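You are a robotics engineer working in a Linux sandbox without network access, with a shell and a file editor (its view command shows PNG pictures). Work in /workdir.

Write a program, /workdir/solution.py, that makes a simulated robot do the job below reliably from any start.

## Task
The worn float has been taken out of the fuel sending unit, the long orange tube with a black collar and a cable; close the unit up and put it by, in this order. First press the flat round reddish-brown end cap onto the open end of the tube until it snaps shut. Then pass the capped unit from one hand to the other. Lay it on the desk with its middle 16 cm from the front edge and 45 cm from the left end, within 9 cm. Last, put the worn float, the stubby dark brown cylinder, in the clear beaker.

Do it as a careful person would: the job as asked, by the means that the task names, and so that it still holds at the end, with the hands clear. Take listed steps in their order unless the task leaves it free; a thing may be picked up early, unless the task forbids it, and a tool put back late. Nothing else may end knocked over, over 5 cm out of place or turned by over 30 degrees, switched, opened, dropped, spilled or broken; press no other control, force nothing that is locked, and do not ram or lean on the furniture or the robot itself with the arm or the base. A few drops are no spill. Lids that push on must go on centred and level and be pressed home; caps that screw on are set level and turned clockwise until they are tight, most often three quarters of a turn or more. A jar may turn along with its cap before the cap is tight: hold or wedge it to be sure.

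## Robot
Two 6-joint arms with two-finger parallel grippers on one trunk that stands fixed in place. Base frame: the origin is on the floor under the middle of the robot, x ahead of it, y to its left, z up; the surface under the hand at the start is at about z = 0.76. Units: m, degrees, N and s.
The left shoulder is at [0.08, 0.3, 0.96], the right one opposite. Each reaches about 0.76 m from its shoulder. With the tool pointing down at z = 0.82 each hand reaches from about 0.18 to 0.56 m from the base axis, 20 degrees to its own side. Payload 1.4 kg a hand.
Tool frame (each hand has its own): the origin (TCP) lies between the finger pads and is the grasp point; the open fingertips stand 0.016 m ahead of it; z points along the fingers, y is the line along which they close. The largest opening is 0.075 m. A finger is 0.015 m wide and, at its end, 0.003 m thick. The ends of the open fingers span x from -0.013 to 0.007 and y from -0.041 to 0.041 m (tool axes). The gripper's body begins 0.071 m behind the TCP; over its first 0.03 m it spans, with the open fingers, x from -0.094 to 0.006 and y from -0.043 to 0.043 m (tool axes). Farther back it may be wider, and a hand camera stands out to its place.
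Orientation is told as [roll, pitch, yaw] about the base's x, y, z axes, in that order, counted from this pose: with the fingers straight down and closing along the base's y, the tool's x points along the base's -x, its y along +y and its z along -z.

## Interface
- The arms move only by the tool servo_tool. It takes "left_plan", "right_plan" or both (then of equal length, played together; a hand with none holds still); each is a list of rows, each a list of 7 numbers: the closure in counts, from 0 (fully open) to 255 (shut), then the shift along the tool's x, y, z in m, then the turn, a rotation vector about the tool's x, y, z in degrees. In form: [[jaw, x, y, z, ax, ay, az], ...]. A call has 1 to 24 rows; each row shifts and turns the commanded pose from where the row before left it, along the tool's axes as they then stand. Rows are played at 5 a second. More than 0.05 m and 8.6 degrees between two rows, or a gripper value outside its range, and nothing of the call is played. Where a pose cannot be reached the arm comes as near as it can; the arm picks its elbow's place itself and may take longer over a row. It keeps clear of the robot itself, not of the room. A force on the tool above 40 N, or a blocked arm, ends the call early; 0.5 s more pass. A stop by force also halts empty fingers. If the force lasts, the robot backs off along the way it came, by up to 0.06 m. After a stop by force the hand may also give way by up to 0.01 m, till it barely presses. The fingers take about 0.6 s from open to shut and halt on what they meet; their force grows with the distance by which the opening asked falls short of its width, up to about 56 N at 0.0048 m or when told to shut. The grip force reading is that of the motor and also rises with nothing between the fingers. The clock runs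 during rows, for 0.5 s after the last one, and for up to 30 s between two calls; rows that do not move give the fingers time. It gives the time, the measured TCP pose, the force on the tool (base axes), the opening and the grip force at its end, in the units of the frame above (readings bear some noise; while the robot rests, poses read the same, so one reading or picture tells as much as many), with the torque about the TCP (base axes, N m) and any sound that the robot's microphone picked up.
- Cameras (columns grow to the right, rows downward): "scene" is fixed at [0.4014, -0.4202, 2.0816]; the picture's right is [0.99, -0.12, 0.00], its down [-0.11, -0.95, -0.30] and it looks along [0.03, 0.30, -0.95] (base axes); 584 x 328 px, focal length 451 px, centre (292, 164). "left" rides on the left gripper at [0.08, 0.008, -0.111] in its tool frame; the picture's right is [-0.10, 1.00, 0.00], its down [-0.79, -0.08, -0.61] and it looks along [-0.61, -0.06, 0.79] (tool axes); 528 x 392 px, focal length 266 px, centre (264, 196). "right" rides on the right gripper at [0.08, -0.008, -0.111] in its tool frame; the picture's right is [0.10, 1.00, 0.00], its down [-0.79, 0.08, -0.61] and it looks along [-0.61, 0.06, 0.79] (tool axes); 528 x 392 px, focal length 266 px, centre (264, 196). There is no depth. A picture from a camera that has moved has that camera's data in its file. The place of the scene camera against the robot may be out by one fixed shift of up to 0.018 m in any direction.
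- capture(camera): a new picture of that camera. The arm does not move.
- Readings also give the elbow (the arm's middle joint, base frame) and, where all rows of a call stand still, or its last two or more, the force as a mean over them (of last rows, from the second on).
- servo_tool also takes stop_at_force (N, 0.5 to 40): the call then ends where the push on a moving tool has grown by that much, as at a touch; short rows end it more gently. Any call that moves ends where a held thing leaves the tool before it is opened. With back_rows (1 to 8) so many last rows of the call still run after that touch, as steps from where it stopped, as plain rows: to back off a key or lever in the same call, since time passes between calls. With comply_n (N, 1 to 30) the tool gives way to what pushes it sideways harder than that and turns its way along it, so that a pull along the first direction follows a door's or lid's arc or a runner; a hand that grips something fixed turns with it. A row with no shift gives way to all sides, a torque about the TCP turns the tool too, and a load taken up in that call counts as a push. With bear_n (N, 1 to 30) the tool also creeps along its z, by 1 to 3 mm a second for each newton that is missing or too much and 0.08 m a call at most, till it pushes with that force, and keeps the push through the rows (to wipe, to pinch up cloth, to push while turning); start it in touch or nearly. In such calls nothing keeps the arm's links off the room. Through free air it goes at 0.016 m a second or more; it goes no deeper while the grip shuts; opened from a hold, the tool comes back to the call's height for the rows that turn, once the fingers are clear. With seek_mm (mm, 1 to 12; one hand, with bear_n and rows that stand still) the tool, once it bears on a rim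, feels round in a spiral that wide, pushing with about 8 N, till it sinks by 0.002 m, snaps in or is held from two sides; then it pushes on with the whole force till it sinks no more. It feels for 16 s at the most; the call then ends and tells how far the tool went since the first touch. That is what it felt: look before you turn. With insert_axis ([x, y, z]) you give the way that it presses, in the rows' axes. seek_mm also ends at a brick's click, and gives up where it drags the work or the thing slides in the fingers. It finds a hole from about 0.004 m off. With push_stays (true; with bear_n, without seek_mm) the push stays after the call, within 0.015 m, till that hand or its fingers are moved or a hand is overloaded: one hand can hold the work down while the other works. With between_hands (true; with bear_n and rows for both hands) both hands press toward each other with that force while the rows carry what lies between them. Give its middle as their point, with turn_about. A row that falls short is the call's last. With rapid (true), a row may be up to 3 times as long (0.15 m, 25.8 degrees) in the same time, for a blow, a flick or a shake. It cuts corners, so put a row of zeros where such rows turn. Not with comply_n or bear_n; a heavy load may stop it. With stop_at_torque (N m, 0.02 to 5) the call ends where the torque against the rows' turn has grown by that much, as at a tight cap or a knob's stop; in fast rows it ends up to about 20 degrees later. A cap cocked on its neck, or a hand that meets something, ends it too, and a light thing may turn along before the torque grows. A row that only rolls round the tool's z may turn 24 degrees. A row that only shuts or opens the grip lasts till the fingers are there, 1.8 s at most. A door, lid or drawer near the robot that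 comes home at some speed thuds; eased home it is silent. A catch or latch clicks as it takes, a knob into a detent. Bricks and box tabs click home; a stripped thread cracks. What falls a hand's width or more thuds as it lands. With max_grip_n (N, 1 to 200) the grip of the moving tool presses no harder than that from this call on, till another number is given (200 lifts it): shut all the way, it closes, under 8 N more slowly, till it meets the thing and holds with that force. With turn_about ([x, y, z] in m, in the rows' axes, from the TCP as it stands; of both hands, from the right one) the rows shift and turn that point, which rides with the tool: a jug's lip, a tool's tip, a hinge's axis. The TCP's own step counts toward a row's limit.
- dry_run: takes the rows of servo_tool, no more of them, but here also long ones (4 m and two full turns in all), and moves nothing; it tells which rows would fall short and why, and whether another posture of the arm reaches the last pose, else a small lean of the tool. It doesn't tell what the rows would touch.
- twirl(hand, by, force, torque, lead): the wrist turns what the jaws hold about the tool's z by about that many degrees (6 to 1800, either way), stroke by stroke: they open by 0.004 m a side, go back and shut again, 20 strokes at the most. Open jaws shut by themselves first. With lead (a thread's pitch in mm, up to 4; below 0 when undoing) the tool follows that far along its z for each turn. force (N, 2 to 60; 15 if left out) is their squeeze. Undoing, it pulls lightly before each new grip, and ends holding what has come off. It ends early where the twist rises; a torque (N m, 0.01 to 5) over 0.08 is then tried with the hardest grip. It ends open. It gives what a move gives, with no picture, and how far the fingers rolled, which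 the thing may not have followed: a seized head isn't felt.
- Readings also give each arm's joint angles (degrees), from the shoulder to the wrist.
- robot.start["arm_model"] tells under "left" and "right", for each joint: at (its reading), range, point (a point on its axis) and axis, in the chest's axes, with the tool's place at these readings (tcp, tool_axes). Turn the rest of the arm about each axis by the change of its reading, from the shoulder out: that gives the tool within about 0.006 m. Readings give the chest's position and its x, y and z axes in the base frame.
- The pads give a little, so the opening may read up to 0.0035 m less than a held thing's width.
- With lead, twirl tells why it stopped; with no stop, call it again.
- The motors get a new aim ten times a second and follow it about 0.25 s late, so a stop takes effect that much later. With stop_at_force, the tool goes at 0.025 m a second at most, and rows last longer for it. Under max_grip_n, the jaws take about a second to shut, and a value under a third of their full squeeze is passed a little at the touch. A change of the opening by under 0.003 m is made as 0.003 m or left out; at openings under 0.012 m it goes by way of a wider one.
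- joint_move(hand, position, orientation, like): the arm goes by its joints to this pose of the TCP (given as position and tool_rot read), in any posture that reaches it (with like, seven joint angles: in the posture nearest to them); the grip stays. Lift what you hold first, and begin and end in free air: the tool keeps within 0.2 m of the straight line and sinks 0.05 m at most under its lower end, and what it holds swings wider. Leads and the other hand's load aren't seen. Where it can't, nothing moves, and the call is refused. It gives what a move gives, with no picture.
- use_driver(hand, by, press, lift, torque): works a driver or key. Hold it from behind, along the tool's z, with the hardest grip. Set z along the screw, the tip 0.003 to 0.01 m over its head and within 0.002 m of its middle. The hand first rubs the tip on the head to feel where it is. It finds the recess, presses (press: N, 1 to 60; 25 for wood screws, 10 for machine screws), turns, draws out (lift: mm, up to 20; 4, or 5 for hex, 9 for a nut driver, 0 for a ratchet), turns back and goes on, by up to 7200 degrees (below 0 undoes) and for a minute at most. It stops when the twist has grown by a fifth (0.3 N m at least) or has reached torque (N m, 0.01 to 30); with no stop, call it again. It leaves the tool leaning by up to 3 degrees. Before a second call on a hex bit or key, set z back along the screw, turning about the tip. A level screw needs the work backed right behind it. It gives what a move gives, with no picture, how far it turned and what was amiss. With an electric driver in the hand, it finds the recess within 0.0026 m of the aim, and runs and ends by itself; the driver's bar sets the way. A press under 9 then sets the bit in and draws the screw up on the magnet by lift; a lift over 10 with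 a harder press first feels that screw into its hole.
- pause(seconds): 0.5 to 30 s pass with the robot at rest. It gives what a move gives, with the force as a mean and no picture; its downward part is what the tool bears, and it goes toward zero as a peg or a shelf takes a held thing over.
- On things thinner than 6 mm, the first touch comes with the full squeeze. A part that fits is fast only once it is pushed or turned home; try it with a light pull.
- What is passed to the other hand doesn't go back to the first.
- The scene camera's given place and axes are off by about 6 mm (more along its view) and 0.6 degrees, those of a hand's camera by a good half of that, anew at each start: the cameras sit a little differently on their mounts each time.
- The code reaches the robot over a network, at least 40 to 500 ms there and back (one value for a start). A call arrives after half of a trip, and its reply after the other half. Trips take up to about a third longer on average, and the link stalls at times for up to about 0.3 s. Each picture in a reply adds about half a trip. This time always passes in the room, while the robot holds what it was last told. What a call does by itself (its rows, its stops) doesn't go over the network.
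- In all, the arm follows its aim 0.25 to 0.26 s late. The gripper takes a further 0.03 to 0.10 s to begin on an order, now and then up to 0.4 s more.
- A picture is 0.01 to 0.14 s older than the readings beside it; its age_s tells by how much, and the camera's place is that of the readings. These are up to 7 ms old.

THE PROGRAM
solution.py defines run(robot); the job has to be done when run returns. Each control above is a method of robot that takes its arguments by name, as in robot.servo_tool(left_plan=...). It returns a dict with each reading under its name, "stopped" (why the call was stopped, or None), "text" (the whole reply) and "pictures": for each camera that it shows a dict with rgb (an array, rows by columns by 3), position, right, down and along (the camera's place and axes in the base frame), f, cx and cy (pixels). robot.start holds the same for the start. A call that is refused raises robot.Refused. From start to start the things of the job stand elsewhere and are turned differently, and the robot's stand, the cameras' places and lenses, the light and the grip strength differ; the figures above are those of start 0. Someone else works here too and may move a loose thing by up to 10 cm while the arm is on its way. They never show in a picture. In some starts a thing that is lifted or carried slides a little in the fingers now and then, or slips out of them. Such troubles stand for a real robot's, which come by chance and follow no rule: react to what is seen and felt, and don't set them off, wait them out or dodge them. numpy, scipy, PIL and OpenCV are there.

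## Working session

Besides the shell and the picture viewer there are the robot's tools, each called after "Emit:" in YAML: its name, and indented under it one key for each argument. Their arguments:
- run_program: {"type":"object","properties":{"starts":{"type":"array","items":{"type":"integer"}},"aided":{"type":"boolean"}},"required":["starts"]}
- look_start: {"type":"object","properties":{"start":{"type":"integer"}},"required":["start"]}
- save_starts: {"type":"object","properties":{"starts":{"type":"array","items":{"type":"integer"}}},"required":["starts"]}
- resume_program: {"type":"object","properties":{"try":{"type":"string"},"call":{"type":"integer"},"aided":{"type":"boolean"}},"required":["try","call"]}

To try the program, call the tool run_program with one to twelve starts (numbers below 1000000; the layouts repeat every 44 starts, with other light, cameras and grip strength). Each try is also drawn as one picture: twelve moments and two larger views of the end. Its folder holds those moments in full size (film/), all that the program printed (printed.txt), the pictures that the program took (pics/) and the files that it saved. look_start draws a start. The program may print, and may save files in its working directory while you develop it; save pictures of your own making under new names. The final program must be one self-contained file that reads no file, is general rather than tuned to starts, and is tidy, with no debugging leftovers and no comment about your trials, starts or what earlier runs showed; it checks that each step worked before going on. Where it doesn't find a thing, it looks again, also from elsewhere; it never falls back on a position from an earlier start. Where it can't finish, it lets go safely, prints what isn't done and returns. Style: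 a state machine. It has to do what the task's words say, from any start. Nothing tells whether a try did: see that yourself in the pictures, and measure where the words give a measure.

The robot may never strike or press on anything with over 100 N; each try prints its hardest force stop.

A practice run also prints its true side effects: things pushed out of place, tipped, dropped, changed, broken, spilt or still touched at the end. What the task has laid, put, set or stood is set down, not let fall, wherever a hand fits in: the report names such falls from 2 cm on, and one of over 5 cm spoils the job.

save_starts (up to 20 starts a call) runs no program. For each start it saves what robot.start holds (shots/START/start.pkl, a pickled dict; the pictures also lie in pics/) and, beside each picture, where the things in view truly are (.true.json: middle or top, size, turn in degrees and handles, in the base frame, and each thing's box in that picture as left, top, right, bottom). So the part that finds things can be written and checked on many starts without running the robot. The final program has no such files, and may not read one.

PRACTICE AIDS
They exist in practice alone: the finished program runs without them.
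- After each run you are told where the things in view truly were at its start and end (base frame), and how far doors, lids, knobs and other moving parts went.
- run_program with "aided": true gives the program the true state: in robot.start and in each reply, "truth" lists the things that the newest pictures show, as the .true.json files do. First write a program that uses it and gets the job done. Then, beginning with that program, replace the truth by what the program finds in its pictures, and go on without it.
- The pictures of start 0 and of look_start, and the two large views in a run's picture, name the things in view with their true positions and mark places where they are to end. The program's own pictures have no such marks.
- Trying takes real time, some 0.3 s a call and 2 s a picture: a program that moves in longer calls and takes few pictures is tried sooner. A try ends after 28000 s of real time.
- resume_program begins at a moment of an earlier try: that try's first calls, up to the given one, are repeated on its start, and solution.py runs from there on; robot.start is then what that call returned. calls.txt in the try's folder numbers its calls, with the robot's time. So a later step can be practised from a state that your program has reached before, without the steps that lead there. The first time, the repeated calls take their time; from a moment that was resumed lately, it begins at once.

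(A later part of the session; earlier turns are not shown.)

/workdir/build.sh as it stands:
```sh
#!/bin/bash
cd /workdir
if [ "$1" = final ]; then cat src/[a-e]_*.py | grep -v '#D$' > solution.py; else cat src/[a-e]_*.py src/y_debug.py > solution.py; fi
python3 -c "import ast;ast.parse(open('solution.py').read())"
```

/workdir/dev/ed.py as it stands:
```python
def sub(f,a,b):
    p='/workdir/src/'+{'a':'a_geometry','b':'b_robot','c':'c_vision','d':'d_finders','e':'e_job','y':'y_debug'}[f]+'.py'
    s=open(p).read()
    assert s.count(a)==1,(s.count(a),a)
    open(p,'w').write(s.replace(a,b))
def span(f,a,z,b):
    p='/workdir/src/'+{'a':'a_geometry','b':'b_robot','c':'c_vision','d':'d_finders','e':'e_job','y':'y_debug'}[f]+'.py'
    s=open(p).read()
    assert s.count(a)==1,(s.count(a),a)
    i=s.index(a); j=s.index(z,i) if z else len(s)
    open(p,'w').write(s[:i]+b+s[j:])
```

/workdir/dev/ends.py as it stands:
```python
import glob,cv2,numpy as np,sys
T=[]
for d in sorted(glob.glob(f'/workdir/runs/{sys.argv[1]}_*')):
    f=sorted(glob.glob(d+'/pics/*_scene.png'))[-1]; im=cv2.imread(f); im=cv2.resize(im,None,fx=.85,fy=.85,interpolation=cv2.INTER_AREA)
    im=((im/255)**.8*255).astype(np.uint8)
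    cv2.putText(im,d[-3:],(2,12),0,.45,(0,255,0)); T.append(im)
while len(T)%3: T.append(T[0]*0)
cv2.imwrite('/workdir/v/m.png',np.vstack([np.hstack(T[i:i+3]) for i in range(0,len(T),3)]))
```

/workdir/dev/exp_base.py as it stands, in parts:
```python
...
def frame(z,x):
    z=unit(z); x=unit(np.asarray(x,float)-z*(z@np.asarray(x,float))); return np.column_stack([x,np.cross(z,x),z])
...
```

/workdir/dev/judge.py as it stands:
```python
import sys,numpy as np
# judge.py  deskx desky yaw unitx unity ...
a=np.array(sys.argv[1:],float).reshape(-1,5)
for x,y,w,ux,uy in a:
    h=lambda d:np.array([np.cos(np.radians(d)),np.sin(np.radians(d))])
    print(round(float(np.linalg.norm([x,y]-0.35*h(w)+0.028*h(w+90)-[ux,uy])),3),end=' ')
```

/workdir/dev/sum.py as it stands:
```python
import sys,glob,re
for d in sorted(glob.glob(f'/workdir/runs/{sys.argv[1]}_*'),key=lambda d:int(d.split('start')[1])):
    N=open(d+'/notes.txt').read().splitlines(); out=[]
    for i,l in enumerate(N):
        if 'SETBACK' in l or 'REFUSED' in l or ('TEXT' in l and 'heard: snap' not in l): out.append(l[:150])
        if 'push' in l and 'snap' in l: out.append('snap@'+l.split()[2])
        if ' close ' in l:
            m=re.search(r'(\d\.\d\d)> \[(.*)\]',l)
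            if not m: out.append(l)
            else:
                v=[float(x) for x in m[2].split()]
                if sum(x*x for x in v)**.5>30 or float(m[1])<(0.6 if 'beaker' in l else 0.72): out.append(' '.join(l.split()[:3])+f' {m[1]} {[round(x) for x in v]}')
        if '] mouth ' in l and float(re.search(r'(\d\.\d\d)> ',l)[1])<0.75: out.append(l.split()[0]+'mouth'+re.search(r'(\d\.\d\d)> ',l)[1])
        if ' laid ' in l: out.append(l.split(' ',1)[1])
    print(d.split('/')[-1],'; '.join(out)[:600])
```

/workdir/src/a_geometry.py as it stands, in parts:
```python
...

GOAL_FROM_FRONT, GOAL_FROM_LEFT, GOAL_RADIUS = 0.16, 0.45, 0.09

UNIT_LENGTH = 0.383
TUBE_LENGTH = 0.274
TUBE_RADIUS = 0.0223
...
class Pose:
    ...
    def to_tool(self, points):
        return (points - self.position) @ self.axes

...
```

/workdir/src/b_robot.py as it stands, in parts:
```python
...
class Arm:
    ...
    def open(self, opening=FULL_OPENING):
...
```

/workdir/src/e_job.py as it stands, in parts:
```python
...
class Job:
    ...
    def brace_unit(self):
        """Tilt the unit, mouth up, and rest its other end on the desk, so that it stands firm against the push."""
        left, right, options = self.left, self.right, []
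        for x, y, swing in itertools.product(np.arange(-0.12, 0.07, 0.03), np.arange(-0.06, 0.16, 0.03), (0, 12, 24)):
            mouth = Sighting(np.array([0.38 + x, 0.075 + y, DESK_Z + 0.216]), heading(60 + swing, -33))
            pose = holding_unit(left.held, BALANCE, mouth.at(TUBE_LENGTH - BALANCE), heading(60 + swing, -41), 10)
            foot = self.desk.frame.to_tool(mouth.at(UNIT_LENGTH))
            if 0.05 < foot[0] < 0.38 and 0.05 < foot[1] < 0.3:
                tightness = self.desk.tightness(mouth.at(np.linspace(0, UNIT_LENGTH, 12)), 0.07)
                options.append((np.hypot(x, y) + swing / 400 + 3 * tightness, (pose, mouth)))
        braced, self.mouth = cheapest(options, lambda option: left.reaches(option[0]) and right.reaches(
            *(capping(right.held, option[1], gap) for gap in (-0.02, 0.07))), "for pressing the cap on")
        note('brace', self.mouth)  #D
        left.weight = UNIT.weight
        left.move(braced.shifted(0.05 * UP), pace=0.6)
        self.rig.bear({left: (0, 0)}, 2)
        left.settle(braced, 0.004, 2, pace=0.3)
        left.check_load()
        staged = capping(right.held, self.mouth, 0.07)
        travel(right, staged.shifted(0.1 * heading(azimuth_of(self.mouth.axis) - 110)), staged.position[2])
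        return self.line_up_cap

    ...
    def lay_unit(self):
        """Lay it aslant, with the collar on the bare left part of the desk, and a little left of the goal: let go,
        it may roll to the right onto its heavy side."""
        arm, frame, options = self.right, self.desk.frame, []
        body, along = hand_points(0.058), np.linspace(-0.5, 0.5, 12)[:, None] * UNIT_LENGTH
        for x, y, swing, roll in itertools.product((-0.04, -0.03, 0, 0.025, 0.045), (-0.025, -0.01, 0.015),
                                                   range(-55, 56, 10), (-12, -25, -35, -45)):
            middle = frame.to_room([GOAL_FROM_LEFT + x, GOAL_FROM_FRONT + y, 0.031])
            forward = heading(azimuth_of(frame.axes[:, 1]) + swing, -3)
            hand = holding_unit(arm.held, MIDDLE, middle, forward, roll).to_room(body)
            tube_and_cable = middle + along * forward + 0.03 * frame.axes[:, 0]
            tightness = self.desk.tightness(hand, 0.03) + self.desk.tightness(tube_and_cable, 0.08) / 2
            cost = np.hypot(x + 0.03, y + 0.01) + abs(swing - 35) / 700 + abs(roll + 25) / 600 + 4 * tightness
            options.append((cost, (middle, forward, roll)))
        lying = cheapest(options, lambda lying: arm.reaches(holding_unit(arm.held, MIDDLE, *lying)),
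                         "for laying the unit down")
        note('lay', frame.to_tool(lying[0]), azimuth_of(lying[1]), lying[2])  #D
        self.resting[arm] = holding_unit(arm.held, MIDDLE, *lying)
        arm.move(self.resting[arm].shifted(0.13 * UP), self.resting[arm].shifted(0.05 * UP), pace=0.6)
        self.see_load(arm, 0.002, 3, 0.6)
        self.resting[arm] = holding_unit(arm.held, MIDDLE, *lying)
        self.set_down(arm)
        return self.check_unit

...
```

View /workdir/v/m.png

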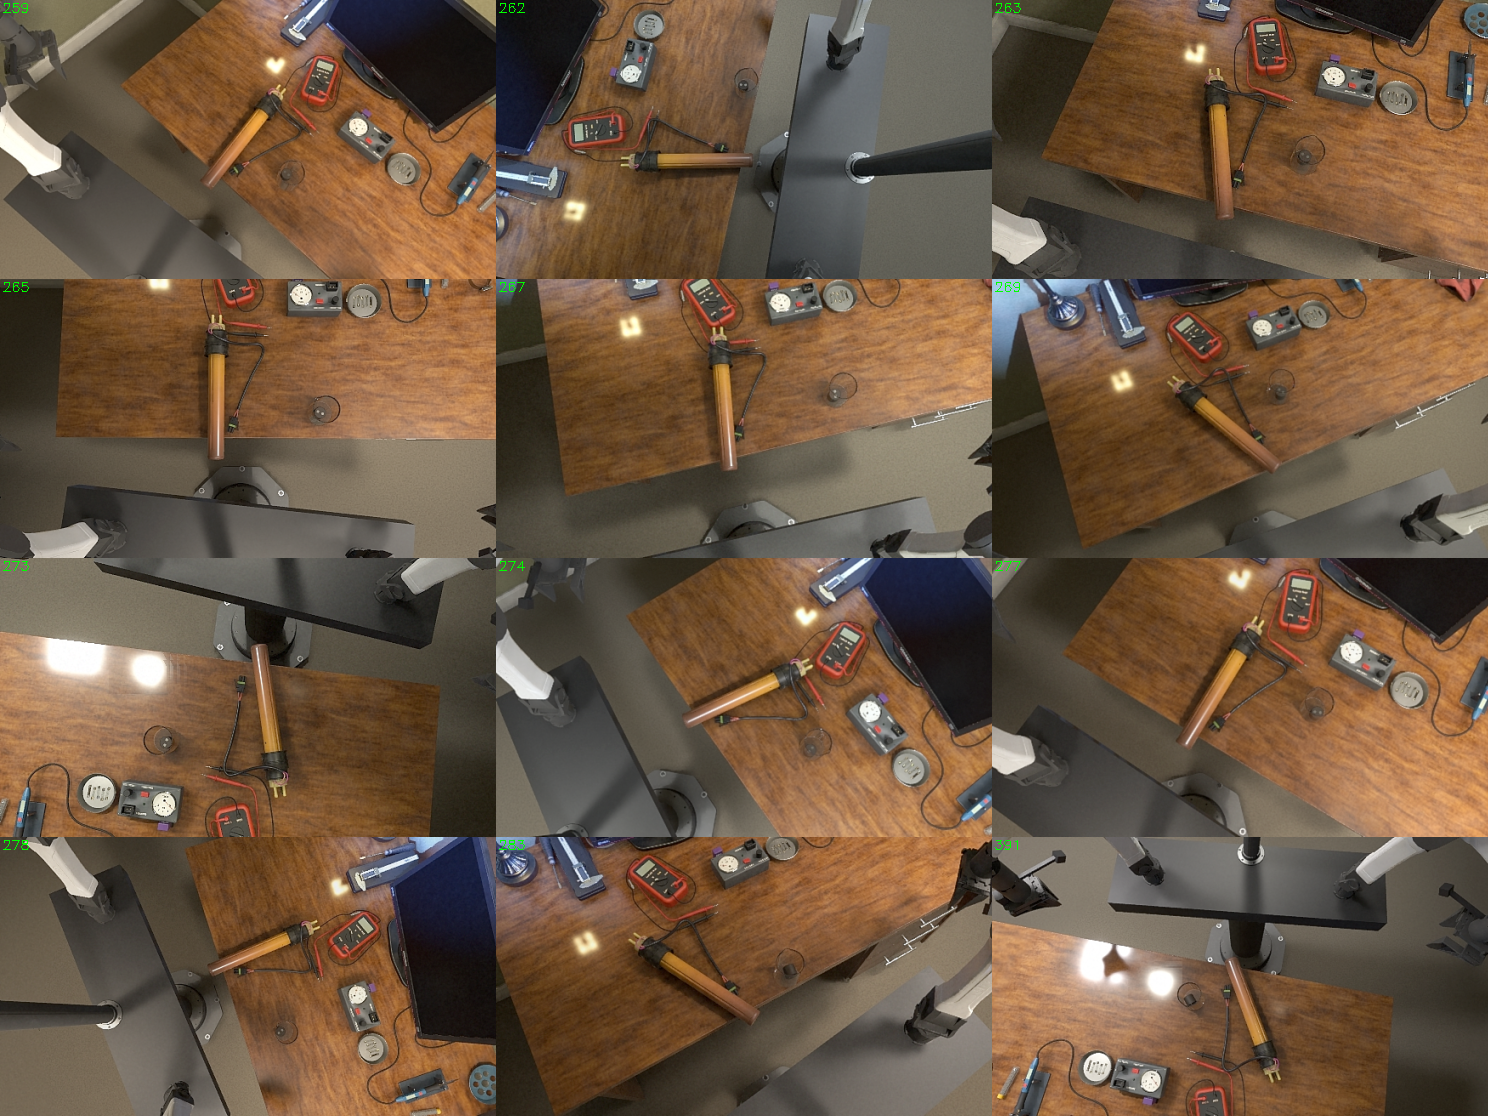

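```bash
cd /workdir && sed -n 298,321p src/e_job.py; grep -E 'scan|STATE take_float|close float|\] lay' runs/060_start391/notes.txt | cut -c1-150
```

```text
    def unit_is_at_goal(self):
        return np.linalg.norm((self.desk.places[UNIT].at(MIDDLE) - self.desk.goal)[:2]) < GOAL_RADIUS - 0.015

    # -------- states

    def survey(self):
        for arm in (self.left, self.right):
            arm.calibrate()
        self.desk.park(self.left, self.right)
        self.desk.find_corner()
        self.desk.park(self.left)
        self.desk.scan(UNIT, CAP, FLOAT, BEAKER)
        note('goal', self.desk.goal)  #D
        return self.place_beaker

    def place_beaker(self):
        """The hands have to keep clear of the beaker, so look closer if the scene camera shows it only faintly."""
        if BEAKER not in self.desk.places or self.desk.places[BEAKER].support < 0.92:
            with contextlib.suppress(Setback):
                self.desk.close_in(self.right, BEAKER, from_above(self.right, TIPS), (0.11,))
            self.desk.park(self.right)
        return self.choose_step

[7] scan unit <[553.6 177.9 797.4] [-0.981 0.189 -0.04 ] 0.83>
[7] scan cap <[427.9 -61.9 769.8] [-0. -0. -1.] 1.03>
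[7] scan float <[701.5 -33.1 790. ] [-0. -0. -1.] 1.01>
[7] scan beaker <[ 421.1 -135.5 854. ] [-0. -0. -1.] 1.23>
[26] scan unit <[553.7 177.9 797.4] [-0.981 0.189 -0.041] 0.83>
[26] scan float <[701.5 -33.1 790. ] [-0. -0. -1.] 1.01>
[26] scan beaker <[ 423.1 -135.5 854. ] [-0. -0. -1.] 1.29>
[100] lay [0.42 0.15 0.031] 29.0 -25
[112] scan unit <[546.5 90.5 798.5] [-0.907 -0.419 -0.04 ] 0.64>
[112] scan float <[701.5 -33.1 790. ] [-0. -0. -1.] 1.01>
[112] scan beaker <[ 421.1 -135.5 854. ] [-0. -0. -1.] 1.22>
[112] STATE take_float
[115] close float None None
[119] close float None None
[121] close float <[305.2 -99.8 784. ] [-0.031 0.067 -0.997] 0.91> [-2.7 -2.7 -6. ]
[123] close float <[ 309.2 -103.7 784.7] [-0.053 0.072 -0.996] 0.98> [ 4. -4. 0.7]
[126] close float <[ 311.7 -105.6 785.3] [-0.058 0.082 -0.995] 0.80> [ 2.5 -1.9 0.6]
[152] scan unit <[546.5 90.5 798.5] [-0.907 -0.419 -0.041] 0.65>
[152] scan float <[ 426.3 -145.1 790. ] [-0. -0. -1.] 1.06>
[152] scan beaker <[ 421.1 -135.5 854. ] [-0. -0. -1.] 1.12>
```

```bash
cd /workdir && cat > /tmp/e.py <<'EOF'
exec(open('/workdir/dev/ed.py').read())
sub('e','''((-0.04, -0.03, 0, 0.025, 0.045), (-0.025, -0.01, 0.015),
                                                   range(-55, 56, 10), (-12, -25, -35, -45)):''',
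'''((-0.052, -0.042, -0.02, 0.01, 0.04), (-0.02, 0, 0.02),
                                                   range(-60, 51, 10), (-12, -25, -35, -45)):''')
sub('e','''            cost = np.hypot(x + 0.03, y + 0.01) + abs(swing - 35) / 700 + abs(roll + 25) / 600 + 4 * tightness
            options.append((cost, (middle, forward, roll)))''',
'''            trespass = max(frame.to_tool(middle + UNIT_LENGTH / 2 * forward)[0] - BARE_WIDTH + 0.01, 0)
            cost = np.hypot(x + 0.042, y) + abs(swing - 20) / 800 + abs(roll + 25) / 600
            options.append((cost + 4 * tightness + 2 * trespass, (middle, forward, roll)))''')
sub('e','if 0.05 < foot[0] < 0.38 and 0.05 < foot[1] < 0.3:','if 0.05 < foot[0] < BARE_WIDTH and 0.05 < foot[1] < BARE_DEPTH:')
sub('a','''GOAL_RADIUS = 0.16, 0.45, 0.09
''','''GOAL_RADIUS = 0.16, 0.45, 0.09
# The desk's front left part, which is free of instruments.
BARE_WIDTH, BARE_DEPTH = 0.38, 0.3
''')
EOF
python3 /tmp/e.py && ./build.sh
```

```text
(no output)
```

Emit:
run_program:
  starts: [273,391,277,265,262,274,267,260,249]

```text
start 273: the program ran to its end; ended at 190 s after 142 calls; force stops 0; side effects: none; picture: runs/061_start273/film.png
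truly, at the start (base frame, m): fuel sending unit middle [0.413, 0.247, 0.794], turned -152.0 degrees; desk front top [0.461, -0.258, 0.76], turned -83.0 degrees; old sender float middle [0.425, -0.183, 0.775], turned -126.0 degrees; lab beaker middle [0.556, -0.154, 0.807], turned -113.0 degrees; sender connector middle [0.321, 0.196, 0.767], turned 74.0 degrees; sender cable middle [0.484, 0.172, 0.782]; connector latch middle [0.305, 0.184, 0.767], turned to -0.0 degrees (shut 0.0, open 14.0); sender end cap middle [0.431, -0.01, 0.765], turned -83.0 degrees; fuse holder cap middle [0.698, -0.201, 0.821], turned -83.0 degrees; tester switch middle [0.693, -0.16, 0.814], turned to -10.0 degrees (shut -10.0, open 10.0); test probe middle [0.592, 0.022, 0.768], turned 115.0 degrees; one amp fuse middle [0.724, -0.266, 0.767], turned -88.0 degrees; five amp fuse middle [0.727, -0.29, 0.767], turned -78.0 degrees; fuse dish middle [0.727, -0.291, 0.77], turned -83.0 degrees; smoked five amp fuse middle [0.73, -0.313, 0.767], turned -83.0 degrees; one amp fuse middle [0.73, -0.277, 0.767], turned -83.0 degrees
truly, at the end (base frame, m): fuel sending unit middle [0.453, 0.099, 0.795], turned 137.0 degrees; desk front top [0.461, -0.258, 0.76], turned -83.0 degrees; old sender float middle [0.55, -0.169, 0.779], turned -5.0 degrees; lab beaker middle [0.557, -0.154, 0.807], turned -113.0 degrees
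truly, parts that move: connector latch turns from 0 (shut) to 14 (open) degrees: -0 at the start, -0 to -0 on the way, -0 at the end; tester switch turns from -10 (shut) to 10 (open) degrees: -10 at the start, -10 to -10 on the way, -10 at the end; multimeter dial turns from 0 (shut) to 135 (open) degrees: 0 at the start, 0 to 0 on the way, 0 at the end

start 391: the program ran to its end; ended at 289 s after 143 calls; force stops 0; side effects: none; picture: runs/061_start391/film.png
truly, at the start (base frame, m): fuel sending unit middle [0.48, 0.184, 0.794], turned -166.0 degrees; desk front top [0.408, -0.318, 0.76], turned -97.0 degrees; old sender float middle [0.315, -0.107, 0.775], turned -4.0 degrees; lab beaker middle [0.431, -0.145, 0.807], turned 176.0 degrees; sender connector middle [0.378, 0.156, 0.767], turned 60.0 degrees; connector latch middle [0.36, 0.148, 0.767], turned to -0.0 degrees (shut 0.0, open 14.0); fuse holder cap middle [0.652, -0.318, 0.821], turned -97.0 degrees; sender end cap middle [0.437, -0.07, 0.765], turned -97.0 degrees; sender cable middle [0.531, 0.095, 0.782]; tester switch middle [0.656, -0.278, 0.814], turned to -10.0 degrees (shut -10.0, open 10.0); fuel gauge tester middle [0.686, -0.27, 0.795], turned -97.0 degrees; one amp fuse middle [0.662, -0.387, 0.767], turned -102.0 degrees; fuse dish middle [0.659, -0.412, 0.77], turned -97.0 degrees; smoked five amp fuse middle [0.656, -0.435, 0.767], turned -97.0 degrees; test probe middle [0.601, -0.077, 0.768], turned 101.0 degrees; test probe middle [0.625, -0.088, 0.768], turned 97.0 degrees
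truly, at the end (base frame, m): fuel sending unit middle [0.48, 0.093, 0.792], turned 104.0 degrees; desk front top [0.408, -0.318, 0.76], turned -97.0 degrees; old sender float middle [0.43, -0.136, 0.779], turned -84.0 degrees; lab beaker middle [0.43, -0.146, 0.807], turned 176.0 degrees
truly, parts that move: connector latch turns from 0 (shut) to 14 (open) degrees: -0 at the start, -0 to -0 on the way, -0 at the end; tester switch turns from -10 (shut) to 10 (open) degrees: -10 at the start, -10 to -10 on the way, -10 at the end; multimeter dial turns from 0 (shut) to 135 (open) degrees: 0 at the start, 0 to 0 on the way, 0 at the end; keyboard tray slides from 0 (shut) to 280 (open) mm: 0 at the start, 0 to 0 on the way, 0 at the end

start 277: the program ran to its end; ended at 232 s after 134 calls; force stops 0; side effects: none; picture: runs/061_start277/film.png
truly, at the start (base frame, m): fuel sending unit middle [0.449, 0.238, 0.794], turned -158.0 degrees; desk front top [0.447, -0.269, 0.76], turned -89.0 degrees; old sender float middle [0.356, -0.021, 0.775], turned 41.0 degrees; lab beaker middle [0.533, -0.137, 0.807], turned -144.0 degrees; sender connector middle [0.352, 0.195, 0.767], turned 68.0 degrees; connector latch middle [0.335, 0.186, 0.767], turned to -0.0 degrees (shut 0.0, open 14.0); sender cable middle [0.512, 0.156, 0.782]; fuse holder cap middle [0.689, -0.236, 0.821], turned -89.0 degrees; sender end cap middle [0.441, -0.02, 0.765], turned -89.0 degrees; tester switch middle [0.688, -0.195, 0.814], turned to -10.0 degrees (shut -10.0, open 10.0); fuse dish middle [0.709, -0.328, 0.77], turned -89.0 degrees; one amp fuse middle [0.712, -0.315, 0.767], turned -89.0 degrees; smoked five amp fuse middle [0.709, -0.351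, 0.767], turned -89.0 degrees; fuel gauge tester middle [0.716, -0.183, 0.795], turned -89.0 degrees; test probe middle [0.605, -0.004, 0.768], turned 109.0 degrees; test probe middle [0.631, -0.012, 0.768], turned 105.0 degrees
truly, at the end (base frame, m): fuel sending unit middle [0.471, 0.109, 0.795], turned 126.0 degrees; desk front top [0.447, -0.269, 0.76], turned -89.0 degrees; old sender float middle [0.524, -0.141, 0.779], turned 16.0 degrees; lab beaker middle [0.533, -0.137, 0.807], turned -144.0 degrees
truly, parts that move: connector latch turns from 0 (shut) to 14 (open) degrees: -0 at the start, -0 to -0 on the way, -0 at the end; tester switch turns from -10 (shut) to 10 (open) degrees: -10 at the start, -10 to -10 on the way, -10 at the end; multimeter dial turns from 0 (shut) to 135 (open) degrees: 0 at the start, 0 to 0 on the way, 0 at the end; fuel gauge needle turns from 0 (shut) to 100 (open) degrees: -0 at the start, -0 to -0 on the way, -0 at the end

start 265: the program ran to its end; ended at 229 s after 134 calls; force stops 0; side effects: none; picture: runs/061_start265/film.png
truly, at the start (base frame, m): fuel sending unit middle [0.453, 0.257, 0.794], turned -153.0 degrees; desk front top [0.491, -0.248, 0.76], turned -84.0 degrees; old sender float middle [0.39, -0.015, 0.775], turned 118.0 degrees; lab beaker middle [0.429, -0.192, 0.807], turned -131.0 degrees; sender connector middle [0.36, 0.208, 0.767], turned 73.0 degrees; connector latch middle [0.344, 0.197, 0.767], turned to -0.0 degrees (shut 0.0, open 14.0); sender cable middle [0.522, 0.181, 0.782]; sender end cap middle [0.465, 0.0, 0.765], turned -84.0 degrees; keyboard tray middle [0.567, -0.12, 0.648], slid to 0.0 (shut 0.0, open 0.28); fuse holder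 cap middle [0.729, -0.196, 0.821], turned -84.0 degrees; tester switch middle [0.725, -0.155, 0.814], turned to -10.0 degrees (shut -10.0, open 10.0); test probe middle [0.627, 0.029, 0.768], turned 114.0 degrees; one amp fuse middle [0.754, -0.261, 0.767], turned -89.0 degrees; fuse dish middle [0.756, -0.286, 0.77], turned -84.0 degrees; smoked five amp fuse middle [0.758, -0.309, 0.767], turned -84.0 degrees; test probe middle [0.653, 0.023, 0.768], turned 109.0 degrees
truly, at the end (base frame, m): fuel sending unit middle [0.461, 0.14, 0.792], turned 104.0 degrees; desk front top [0.491, -0.248, 0.76], turned -84.0 degrees; old sender float middle [0.421, -0.187, 0.779], turned 65.0 degrees; lab beaker middle [0.429, -0.192, 0.807], turned -131.0 degrees
truly, parts that move: connector latch turns from 0 (shut) to 14 (open) degrees: -0 at the start, -0 to -0 on the way, -0 at the end; keyboard tray slides from 0 (shut) to 280 (open) mm: 0 at the start, 0 to 0 on the way, 0 at the end; tester switch turns from -10 (shut) to 10 (open) degrees: -10 at the start, -10 to -10 on the way, -10 at the end; multimeter dial turns from 0 (shut) to 135 (open) degrees: 0 at the start, 0 to 0 on the way, 0 at the end

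start 262: the program ran to its end; ended at 175 s after 136 calls; force stops 0; side effects: none; picture: runs/061_start262/film.png
truly, at the start (base frame, m): fuel sending unit middle [0.44, 0.229, 0.794], turned -162.0 degrees; desk front top [0.406, -0.276, 0.76], turned -92.0 degrees; old sender float middle [0.32, -0.086, 0.775], turned -85.0 degrees; lab beaker middle [0.314, -0.2, 0.807], turned 77.0 degrees; sender connector middle [0.341, 0.194, 0.767], turned 64.0 degrees; connector latch middle [0.324, 0.185, 0.767], turned to -0.0 degrees (shut 0.0, open 14.0); sender cable middle [0.498, 0.144, 0.782]; fuse holder cap middle [0.648, -0.259, 0.821], turned -92.0 degrees; tester switch middle [0.65, -0.218, 0.814], turned to -10.0 degrees (shut -10.0, open 10.0); fuse dish middle [0.663, -0.352, 0.77], turned -92.0 degrees; sender end cap middle [0.416, -0.027, 0.765], turned -92.0 degrees; fuel gauge tester middle [0.679, -0.208, 0.795], turned -92.0 degrees; test probe middle [0.58, -0.022, 0.768], turned 105.0 degrees; tester battery middle [0.723, -0.165, 0.796], turned -92.0 degrees; test probe middle [0.605, -0.031, 0.768], turned 101.0 degrees; black lead plug middle [0.678, 0.014, 0.797], turned -72.0 degrees
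truly, at the end (base frame, m): fuel sending unit middle [0.464, 0.079, 0.795], turned 119.0 degrees; desk front top [0.406, -0.276, 0.76], turned -92.0 degrees; old sender float middle [0.31, -0.197, 0.78], turned -141.0 degrees; lab beaker middle [0.314, -0.2, 0.807], turned 77.0 degrees
truly, parts that move: connector latch turns from 0 (shut) to 14 (open) degrees: -0 at the start, -0 to -0 on the way, -0 at the end; tester switch turns from -10 (shut) to 10 (open) degrees: -10 at the start, -10 to -10 on the way, -10 at the end; keyboard tray slides from 0 (shut) to 280 (open) mm: 0 at the start, 0 to 0 on the way, 0 at the end; fuel gauge needle turns from 0 (shut) to 100 (open) degrees: -0 at the start, -0 to -0 on the way, -0 at the end; multimeter dial turns from 0 (shut) to 135 (open) degrees: 0 at the start, 0 to 0 on the way, 0 at the end; caliper slider slides from 0 (shut) to 150 (open) mm: 0 at the start, 0 to 0 on the way, 0 at the end

start 274: the program ran to its end; ended at 219 s after 130 calls; force stops 0; side effects: none; picture: runs/061_start274/film.png
truly, at the start (base frame, m): fuel sending unit middle [0.487, 0.268, 0.794], turned -154.0 degrees; desk front top [0.517, -0.238, 0.76], turned -85.0 degrees; old sender float middle [0.447, -0.087, 0.775], turned 124.0 degrees; lab beaker middle [0.587, -0.1, 0.807], turned 106.0 degrees; sender connector middle [0.393, 0.22, 0.767], turned 72.0 degrees; connector latch middle [0.377, 0.209, 0.767], turned to -0.0 degrees (shut 0.0, open 14.0); sender cable middle [0.555, 0.191, 0.782]; sender end cap middle [0.496, 0.011, 0.765], turned -85.0 degrees; keyboard tray middle [0.596, -0.111, 0.648], slid to 0.0 (shut 0.0, open 0.28); fuse holder cap middle [0.756, -0.19, 0.821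], turned -85.0 degrees; test probe middle [0.658, 0.037, 0.768], turned 113.0 degrees; tester switch middle [0.752, -0.149, 0.814], turned to -10.0 degrees (shut -10.0, open 10.0); five amp fuse middle [0.781, -0.28, 0.767], turned -80.0 degrees; one amp fuse middle [0.779, -0.256, 0.767], turned -90.0 degrees; fuse dish middle [0.782, -0.281, 0.77], turned -85.0 degrees; smoked five amp fuse middle [0.783, -0.303, 0.767], turned -85.0 degrees
truly, at the end (base frame, m): fuel sending unit middle [0.511, 0.139, 0.794], turned 135.0 degrees; desk front top [0.517, -0.238, 0.76], turned -85.0 degrees; old sender float middle [0.585, -0.11, 0.78], turned 72.0 degrees; lab beaker middle [0.586, -0.101, 0.807], turned 106.0 degrees
truly, parts that move: connector latch turns from 0 (shut) to 14 (open) degrees: -0 at the start, -0 to -0 on the way, -0 at the end; keyboard tray slides from 0 (shut) to 280 (open) mm: 0 at the start, 0 to 0 on the way, 0 at the end; tester switch turns from -10 (shut) to 10 (open) degrees: -10 at the start, -10 to -10 on the way, -10 at the end; multimeter dial turns from 0 (shut) to 135 (open) degrees: 0 at the start, 0 to 0 on the way, 0 at the end

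start 267: the program ran to its end; ended at 218 s after 135 calls; force stops 0; side effects: none; picture: runs/061_start267/film.png
truly, at the start (base frame, m): fuel sending unit middle [0.503, 0.167, 0.794], turned -158.0 degrees; old sender float middle [0.387, -0.075, 0.775], turned -41.0 degrees; lab beaker middle [0.474, -0.313, 0.807], turned -90.0 degrees; sender connector middle [0.406, 0.125, 0.767], turned 68.0 degrees; connector latch middle [0.389, 0.116, 0.767], turned to -0.0 degrees (shut 0.0, open 14.0); sender end cap middle [0.493, -0.09, 0.765], turned -89.0 degrees; sender cable middle [0.565, 0.085, 0.782]; fuse holder cap middle [0.739, -0.308, 0.821], turned -89.0 degrees; tester switch middle [0.738, -0.268, 0.814], turned to -10.0 degrees (shut -10.0, open 10.0); test probe middle [0.657, -0.076, 0.768], turned 109.0 degrees; fuel gauge tester middle [0.766, -0.256, 0.795], turned -89.0 degrees; test probe middle [0.683, -0.084, 0.768], turned 104.0 degrees; fuse dish middle [0.758, -0.401, 0.77], turned -89.0 degrees; smoked five amp fuse middle [0.759, -0.424, 0.767], turned -89.0 degrees; tester battery middle [0.808, -0.21, 0.796], turned -89.0 degrees
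truly, at the end (base frame, m): fuel sending unit middle [0.545, 0.012, 0.795], turned 116.0 degrees; desk front top [0.497, -0.34, 0.76], turned -89.0 degrees; old sender float middle [0.463, -0.317, 0.78], turned -78.0 degrees; lab beaker middle [0.471, -0.313, 0.807], turned -90.0 degrees
truly, parts that move: connector latch turns from 0 (shut) to 14 (open) degrees: -0 at the start, -0 to -0 on the way, -0 at the end; tester switch turns from -10 (shut) to 10 (open) degrees: -10 at the start, -10 to -10 on the way, -10 at the end; multimeter dial turns from 0 (shut) to 135 (open) degrees: 0 at the start, 0 to 0 on the way, 0 at the end

start 260: the program ran to its end; ended at 236 s after 201 calls; force stops 0; side effects: none; picture: runs/061_start260/film.png
truly, at the start (base frame, m): fuel sending unit middle [0.489, 0.231, 0.794], turned -153.0 degrees; desk front top [0.531, -0.275, 0.76], turned -84.0 degrees; old sender float middle [0.458, -0.188, 0.775], turned 4.0 degrees; lab beaker middle [0.55, -0.214, 0.807], turned -18.0 degrees; sender connector middle [0.396, 0.18, 0.767], turned 73.0 degrees; connector latch middle [0.38, 0.169, 0.767], turned to -0.0 degrees (shut 0.0, open 14.0); sender cable middle [0.559, 0.155, 0.782]; sender end cap middle [0.504, -0.026, 0.765], turned -84.0 degrees; keyboard tray middle [0.607, -0.146, 0.648], slid to 0.0 (shut 0.0, open 0.28); test probe middle [0.665, 0.003, 0.768], turned 114.0 degrees; fuse dish middle [0.797, -0.311, 0.77], turned -84.0 degrees; fuel gauge tester middle [0.791, -0.165, 0.795], turned -84.0 degrees; test probe middle [0.692, -0.002, 0.768], turned 110.0 degrees; black lead plug middle [0.757, 0.054, 0.797], turned -64.0 degrees
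truly, at the end (base frame, m): fuel sending unit middle [0.525, 0.088, 0.795], turned 131.0 degrees; desk front top [0.531, -0.275, 0.76], turned -84.0 degrees; old sender float middle [0.547, -0.215, 0.779], turned 20.0 degrees; lab beaker middle [0.55, -0.215, 0.807], turned -18.0 degrees
truly, parts that move: connector latch turns from 0 (shut) to 14 (open) degrees: -0 at the start, -0 to -0 on the way, -0 at the end; keyboard tray slides from 0 (shut) to 280 (open) mm: 0 at the start, 0 to 0 on the way, 0 at the end; multimeter dial turns from 0 (shut) to 135 (open) degrees: 0 at the start, 0 to 0 on the way, 0 at the end; tester switch turns from -10 (shut) to 10 (open) degrees: -10 at the start, -10 to -10 on the way, -10 at the end
press_cap: the cap did not snap shut

start 249: the program ran to its end; ended at 213 s after 139 calls; force stops 0; side effects: none; picture: runs/061_start249/film.png
truly, at the start (base frame, m): fuel sending unit middle [0.471, 0.135, 0.794], turned -164.0 degrees; desk front top [0.419, -0.369, 0.76], turned -94.0 degrees; old sender float middle [0.355, -0.21, 0.775], turned 58.0 degrees; lab beaker middle [0.521, -0.382, 0.807], turned -171.0 degrees; sender end cap middle [0.438, -0.12, 0.765], turned -94.0 degrees; sender connector middle [0.37, 0.103, 0.767], turned 62.0 degrees; connector latch middle [0.353, 0.095, 0.767], turned to -0.0 degrees (shut 0.0, open 14.0); tester switch middle [0.665, -0.319, 0.814], turned to -10.0 degrees (shut -10.0, open 10.0); fuse holder cap middle [0.662, -0.359, 0.821], turned -94.0 degrees; sender cable middle [0.525, 0.048, 0.782]; test probe middle [0.602, -0.12, 0.768], turned 103.0 degrees; fuel gauge tester middle [0.694, -0.31, 0.795], turned -94.0 degrees;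 test probe middle [0.627, -0.131, 0.768], turned 99.0 degrees; fuse dish middle [0.673, -0.454, 0.77], turned -94.0 degrees; smoked five amp fuse middle [0.671, -0.476, 0.767], turned -94.0 degrees; tester battery middle [0.74, -0.268, 0.796], turned -94.0 degrees
truly, at the end (base frame, m): fuel sending unit middle [0.495, 0.027, 0.793], turned 103.0 degrees; desk front top [0.419, -0.369, 0.76], turned -94.0 degrees; old sender float middle [0.512, -0.381, 0.779], turned 31.0 degrees; lab beaker middle [0.521, -0.382, 0.807], turned -171.0 degrees
truly, parts that move: connector latch turns from 0 (shut) to 14 (open) degrees: -0 at the start, -0 to -0 on the way, -0 at the end; tester switch turns from -10 (shut) to 10 (open) degrees: -10 at the start, -10 to -10 on the way, -10 at the end; multimeter dial turns from 0 (shut) to 135 (open) degrees: 0 at the start, 0 to 0 on the way, 0 at the end; keyboard tray slides from 0 (shut) to 280 (open) mm: 0 at the start, 0 to 0 on the way, 0 at the end; monitor power key slides from 0 (shut) to 1 (open) mm: -0 at the start, -0 to -0 on the way, -0 at the end
```

```bash
cd /workdir && python3 dev/sum.py 061; for d in runs/061_*; do echo $(basename $d) $(grep -h '\] lay ' $d/notes.txt | head -1 | cut -d' ' -f2-); done; python3 dev/ends.py 061; python3 dev/judge.py .461 -.258 -83 .453 .099 .408 -.318 -97 .48 .093 .447 -.269 -89 .471 .109 .491 -.248 -84 .461 .14 .406 -.276 -92 .464 .079 .517 -.238 -85 .511 .139 .497 -.34 -89 .545 .012 .531 -.275 -84 .525 .088 .419 -.369 -94 .495 .027
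```

```text
061_start249 snap@18; laid [16.1 46.1 34.4]; laid [15.2 47.5 33.1]
061_start260 [87] SETBACK the cap did not snap shut; [92]mouth0.58; snap@24; laid [ 3. 14. 36.6]; laid [-1.9 13. 34.6]
061_start262 snap@18; laid [ 9.9 7.8 34. ]; laid [ 9.9 7.8 34. ]
061_start265 snap@15; laid [-23.8 34.3 30.2]; laid [-23.8 34.4 30.2]
061_start267 snap@18; laid [19.1 7.8 31.7]; laid [19.1 7.8 31.7]
061_start273 snap@18; laid [-1.5 8. 35.7]; [117] close float 0.70 [4, 1, 2]; laid [-1.5 8. 35.7]
061_start274 snap@18; laid [-8.7 33.1 31.8]; laid [-8.8 33.1 31.8]
061_start277 snap@18; laid [ 2.6 31.5 31.9]; laid [ 2.8 31.5 31.6]
061_start391 [55]mouth0.70; [60]mouth0.70; snap@12; laid [-0.4 59.1 37.3]; [106] close float None None; [110] close float None None; laid [-0.3 59.2 36.9]
061_start249 lay [0.408 0.16 0.031] 16.0 -25
061_start260 lay [0.408 0.16 0.031] 26.0 -35
061_start262 lay [0.408 0.16 0.031] 18.0 -25
061_start265 lay [0.408 0.16 0.031] 16.5 -25
061_start267 lay [0.398 0.16 0.031] 11.5 -25
061_start273 lay [0.408 0.16 0.031] 27.5 -25
061_start274 lay [0.408 0.14 0.031] 25.5 -35
061_start277 lay [0.398 0.16 0.031] 11.5 -25
061_start391 lay [0.408 0.16 0.031] 14.0 -25
0.009 0.067 0.028 0.043 0.019 0.026 0.026 0.012 0.054 
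```

View /workdir/v/m.png

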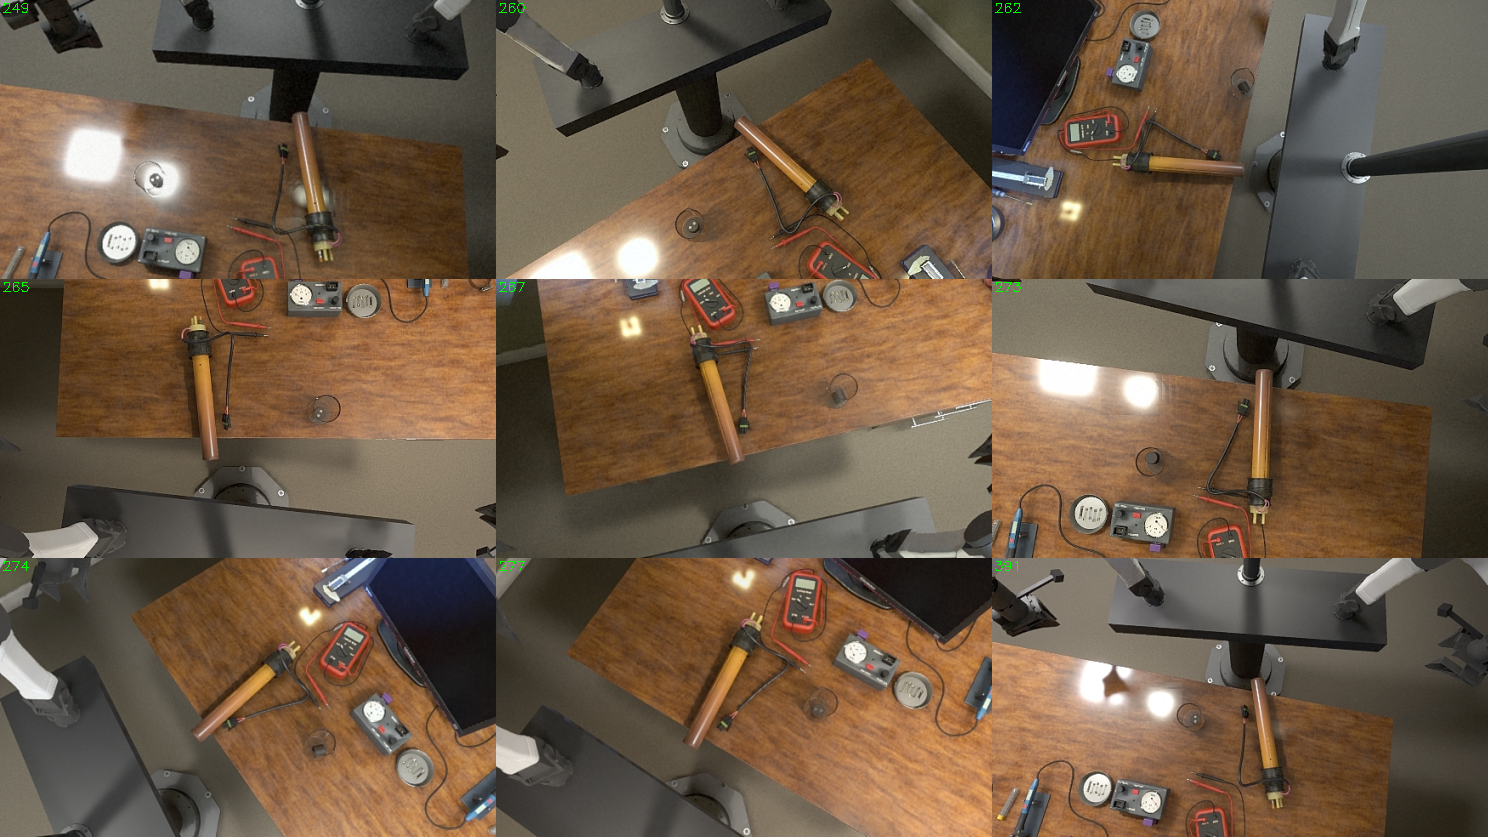

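```bash
cd /workdir && cat > /tmp/e.py <<'EOF'
exec(open('/workdir/dev/ed.py').read())
sub('e','''((-0.052, -0.042, -0.02, 0.01, 0.04), (-0.02, 0, 0.02),
                                                   range(-60, 51, 10),''','''((-0.043, -0.033, -0.015, 0.01, 0.04), (-0.02, 0, 0.02),
                                                   range(-60, 51, 5),''')
sub('e','''            trespass = max(frame.to_tool(middle + UNIT_LENGTH / 2 * forward)[0] - BARE_WIDTH + 0.01, 0)
            cost = np.hypot(x + 0.042, y) + abs(swing - 20) / 800 + abs(roll + 25) / 600
            options.append((cost + 4 * tightness + 2 * trespass, (middle, forward, roll)))''',
'''            trespass = max(frame.to_tool(tube_and_cable[-1])[0] - BARE_WIDTH, 0)
            cost = np.hypot(x + 0.033, y) + abs(swing - 20) / 800 + abs(roll + 25) / 600
            options.append((cost + 4 * tightness + 1.5 * trespass, (middle, forward, roll)))''')
EOF
python3 /tmp/e.py && ./build.sh final && python3 dev/lint.py; grep -n "def lay_unit" -A26 solution.py; cp solution.py dev/final_062.py
```

```text
undefined set()
unknown attrs []
unused defs ['run']
unused globals []
long []
1413:    def lay_unit(self):
1414-        """Lay it aslant, with the collar on the bare left part of the desk, and a little left of the goal: let go,
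1415-        it may roll to the right onto its heavy side."""
1416-        arm, frame, options = self.right, self.desk.frame, []
1417-        body, along = hand_points(0.058), np.linspace(-0.5, 0.5, 12)[:, None] * UNIT_LENGTH
1418-        for x, y, swing, roll in itertools.product((-0.043, -0.033, -0.015, 0.01, 0.04), (-0.02, 0, 0.02),
1419-                                                   range(-60, 51, 5), (-12, -25, -35, -45)):
1420-            middle = frame.to_room([GOAL_FROM_LEFT + x, GOAL_FROM_FRONT + y, 0.031])
1421-            forward = heading(azimuth_of(frame.axes[:, 1]) + swing, -3)
1422-            hand = holding_unit(arm.held, MIDDLE, middle, forward, roll).to_room(body)
1423-            tube_and_cable = middle + along * forward + 0.03 * frame.axes[:, 0]
1424-            tightness = self.desk.tightness(hand, 0.03) + self.desk.tightness(tube_and_cable, 0.08) / 2
1425-            trespass = max(frame.to_tool(tube_and_cable[-1])[0] - BARE_WIDTH, 0)
1426-            cost = np.hypot(x + 0.033, y) + abs(swing - 20) / 800 + abs(roll + 25) / 600
1427-            options.append((cost + 4 * tightness + 1.5 * trespass, (middle, forward, roll)))
1428-        lying = cheapest(options, lambda lying: arm.reaches(holding_unit(arm.held, MIDDLE, *lying)),
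1429-                         "for laying the unit down")
1430-        self.resting[arm] = holding_unit(arm.held, MIDDLE, *lying)
1431-        arm.move(self.resting[arm].shifted(0.13 * UP), self.resting[arm].shifted(0.05 * UP), pace=0.6)
1432-        self.see_load(arm, 0.002, 3, 0.6)
1433-        self.resting[arm] = holding_unit(arm.held, MIDDLE, *lying)
1434-        self.set_down(arm)
1435-        return self.check_unit
1436-
1437-    def check_unit(self):
1438-        """See that the unit lies at its place; if the scene camera leaves doubt, look from the hand."""
1439-        self.done.discard("lay")
```

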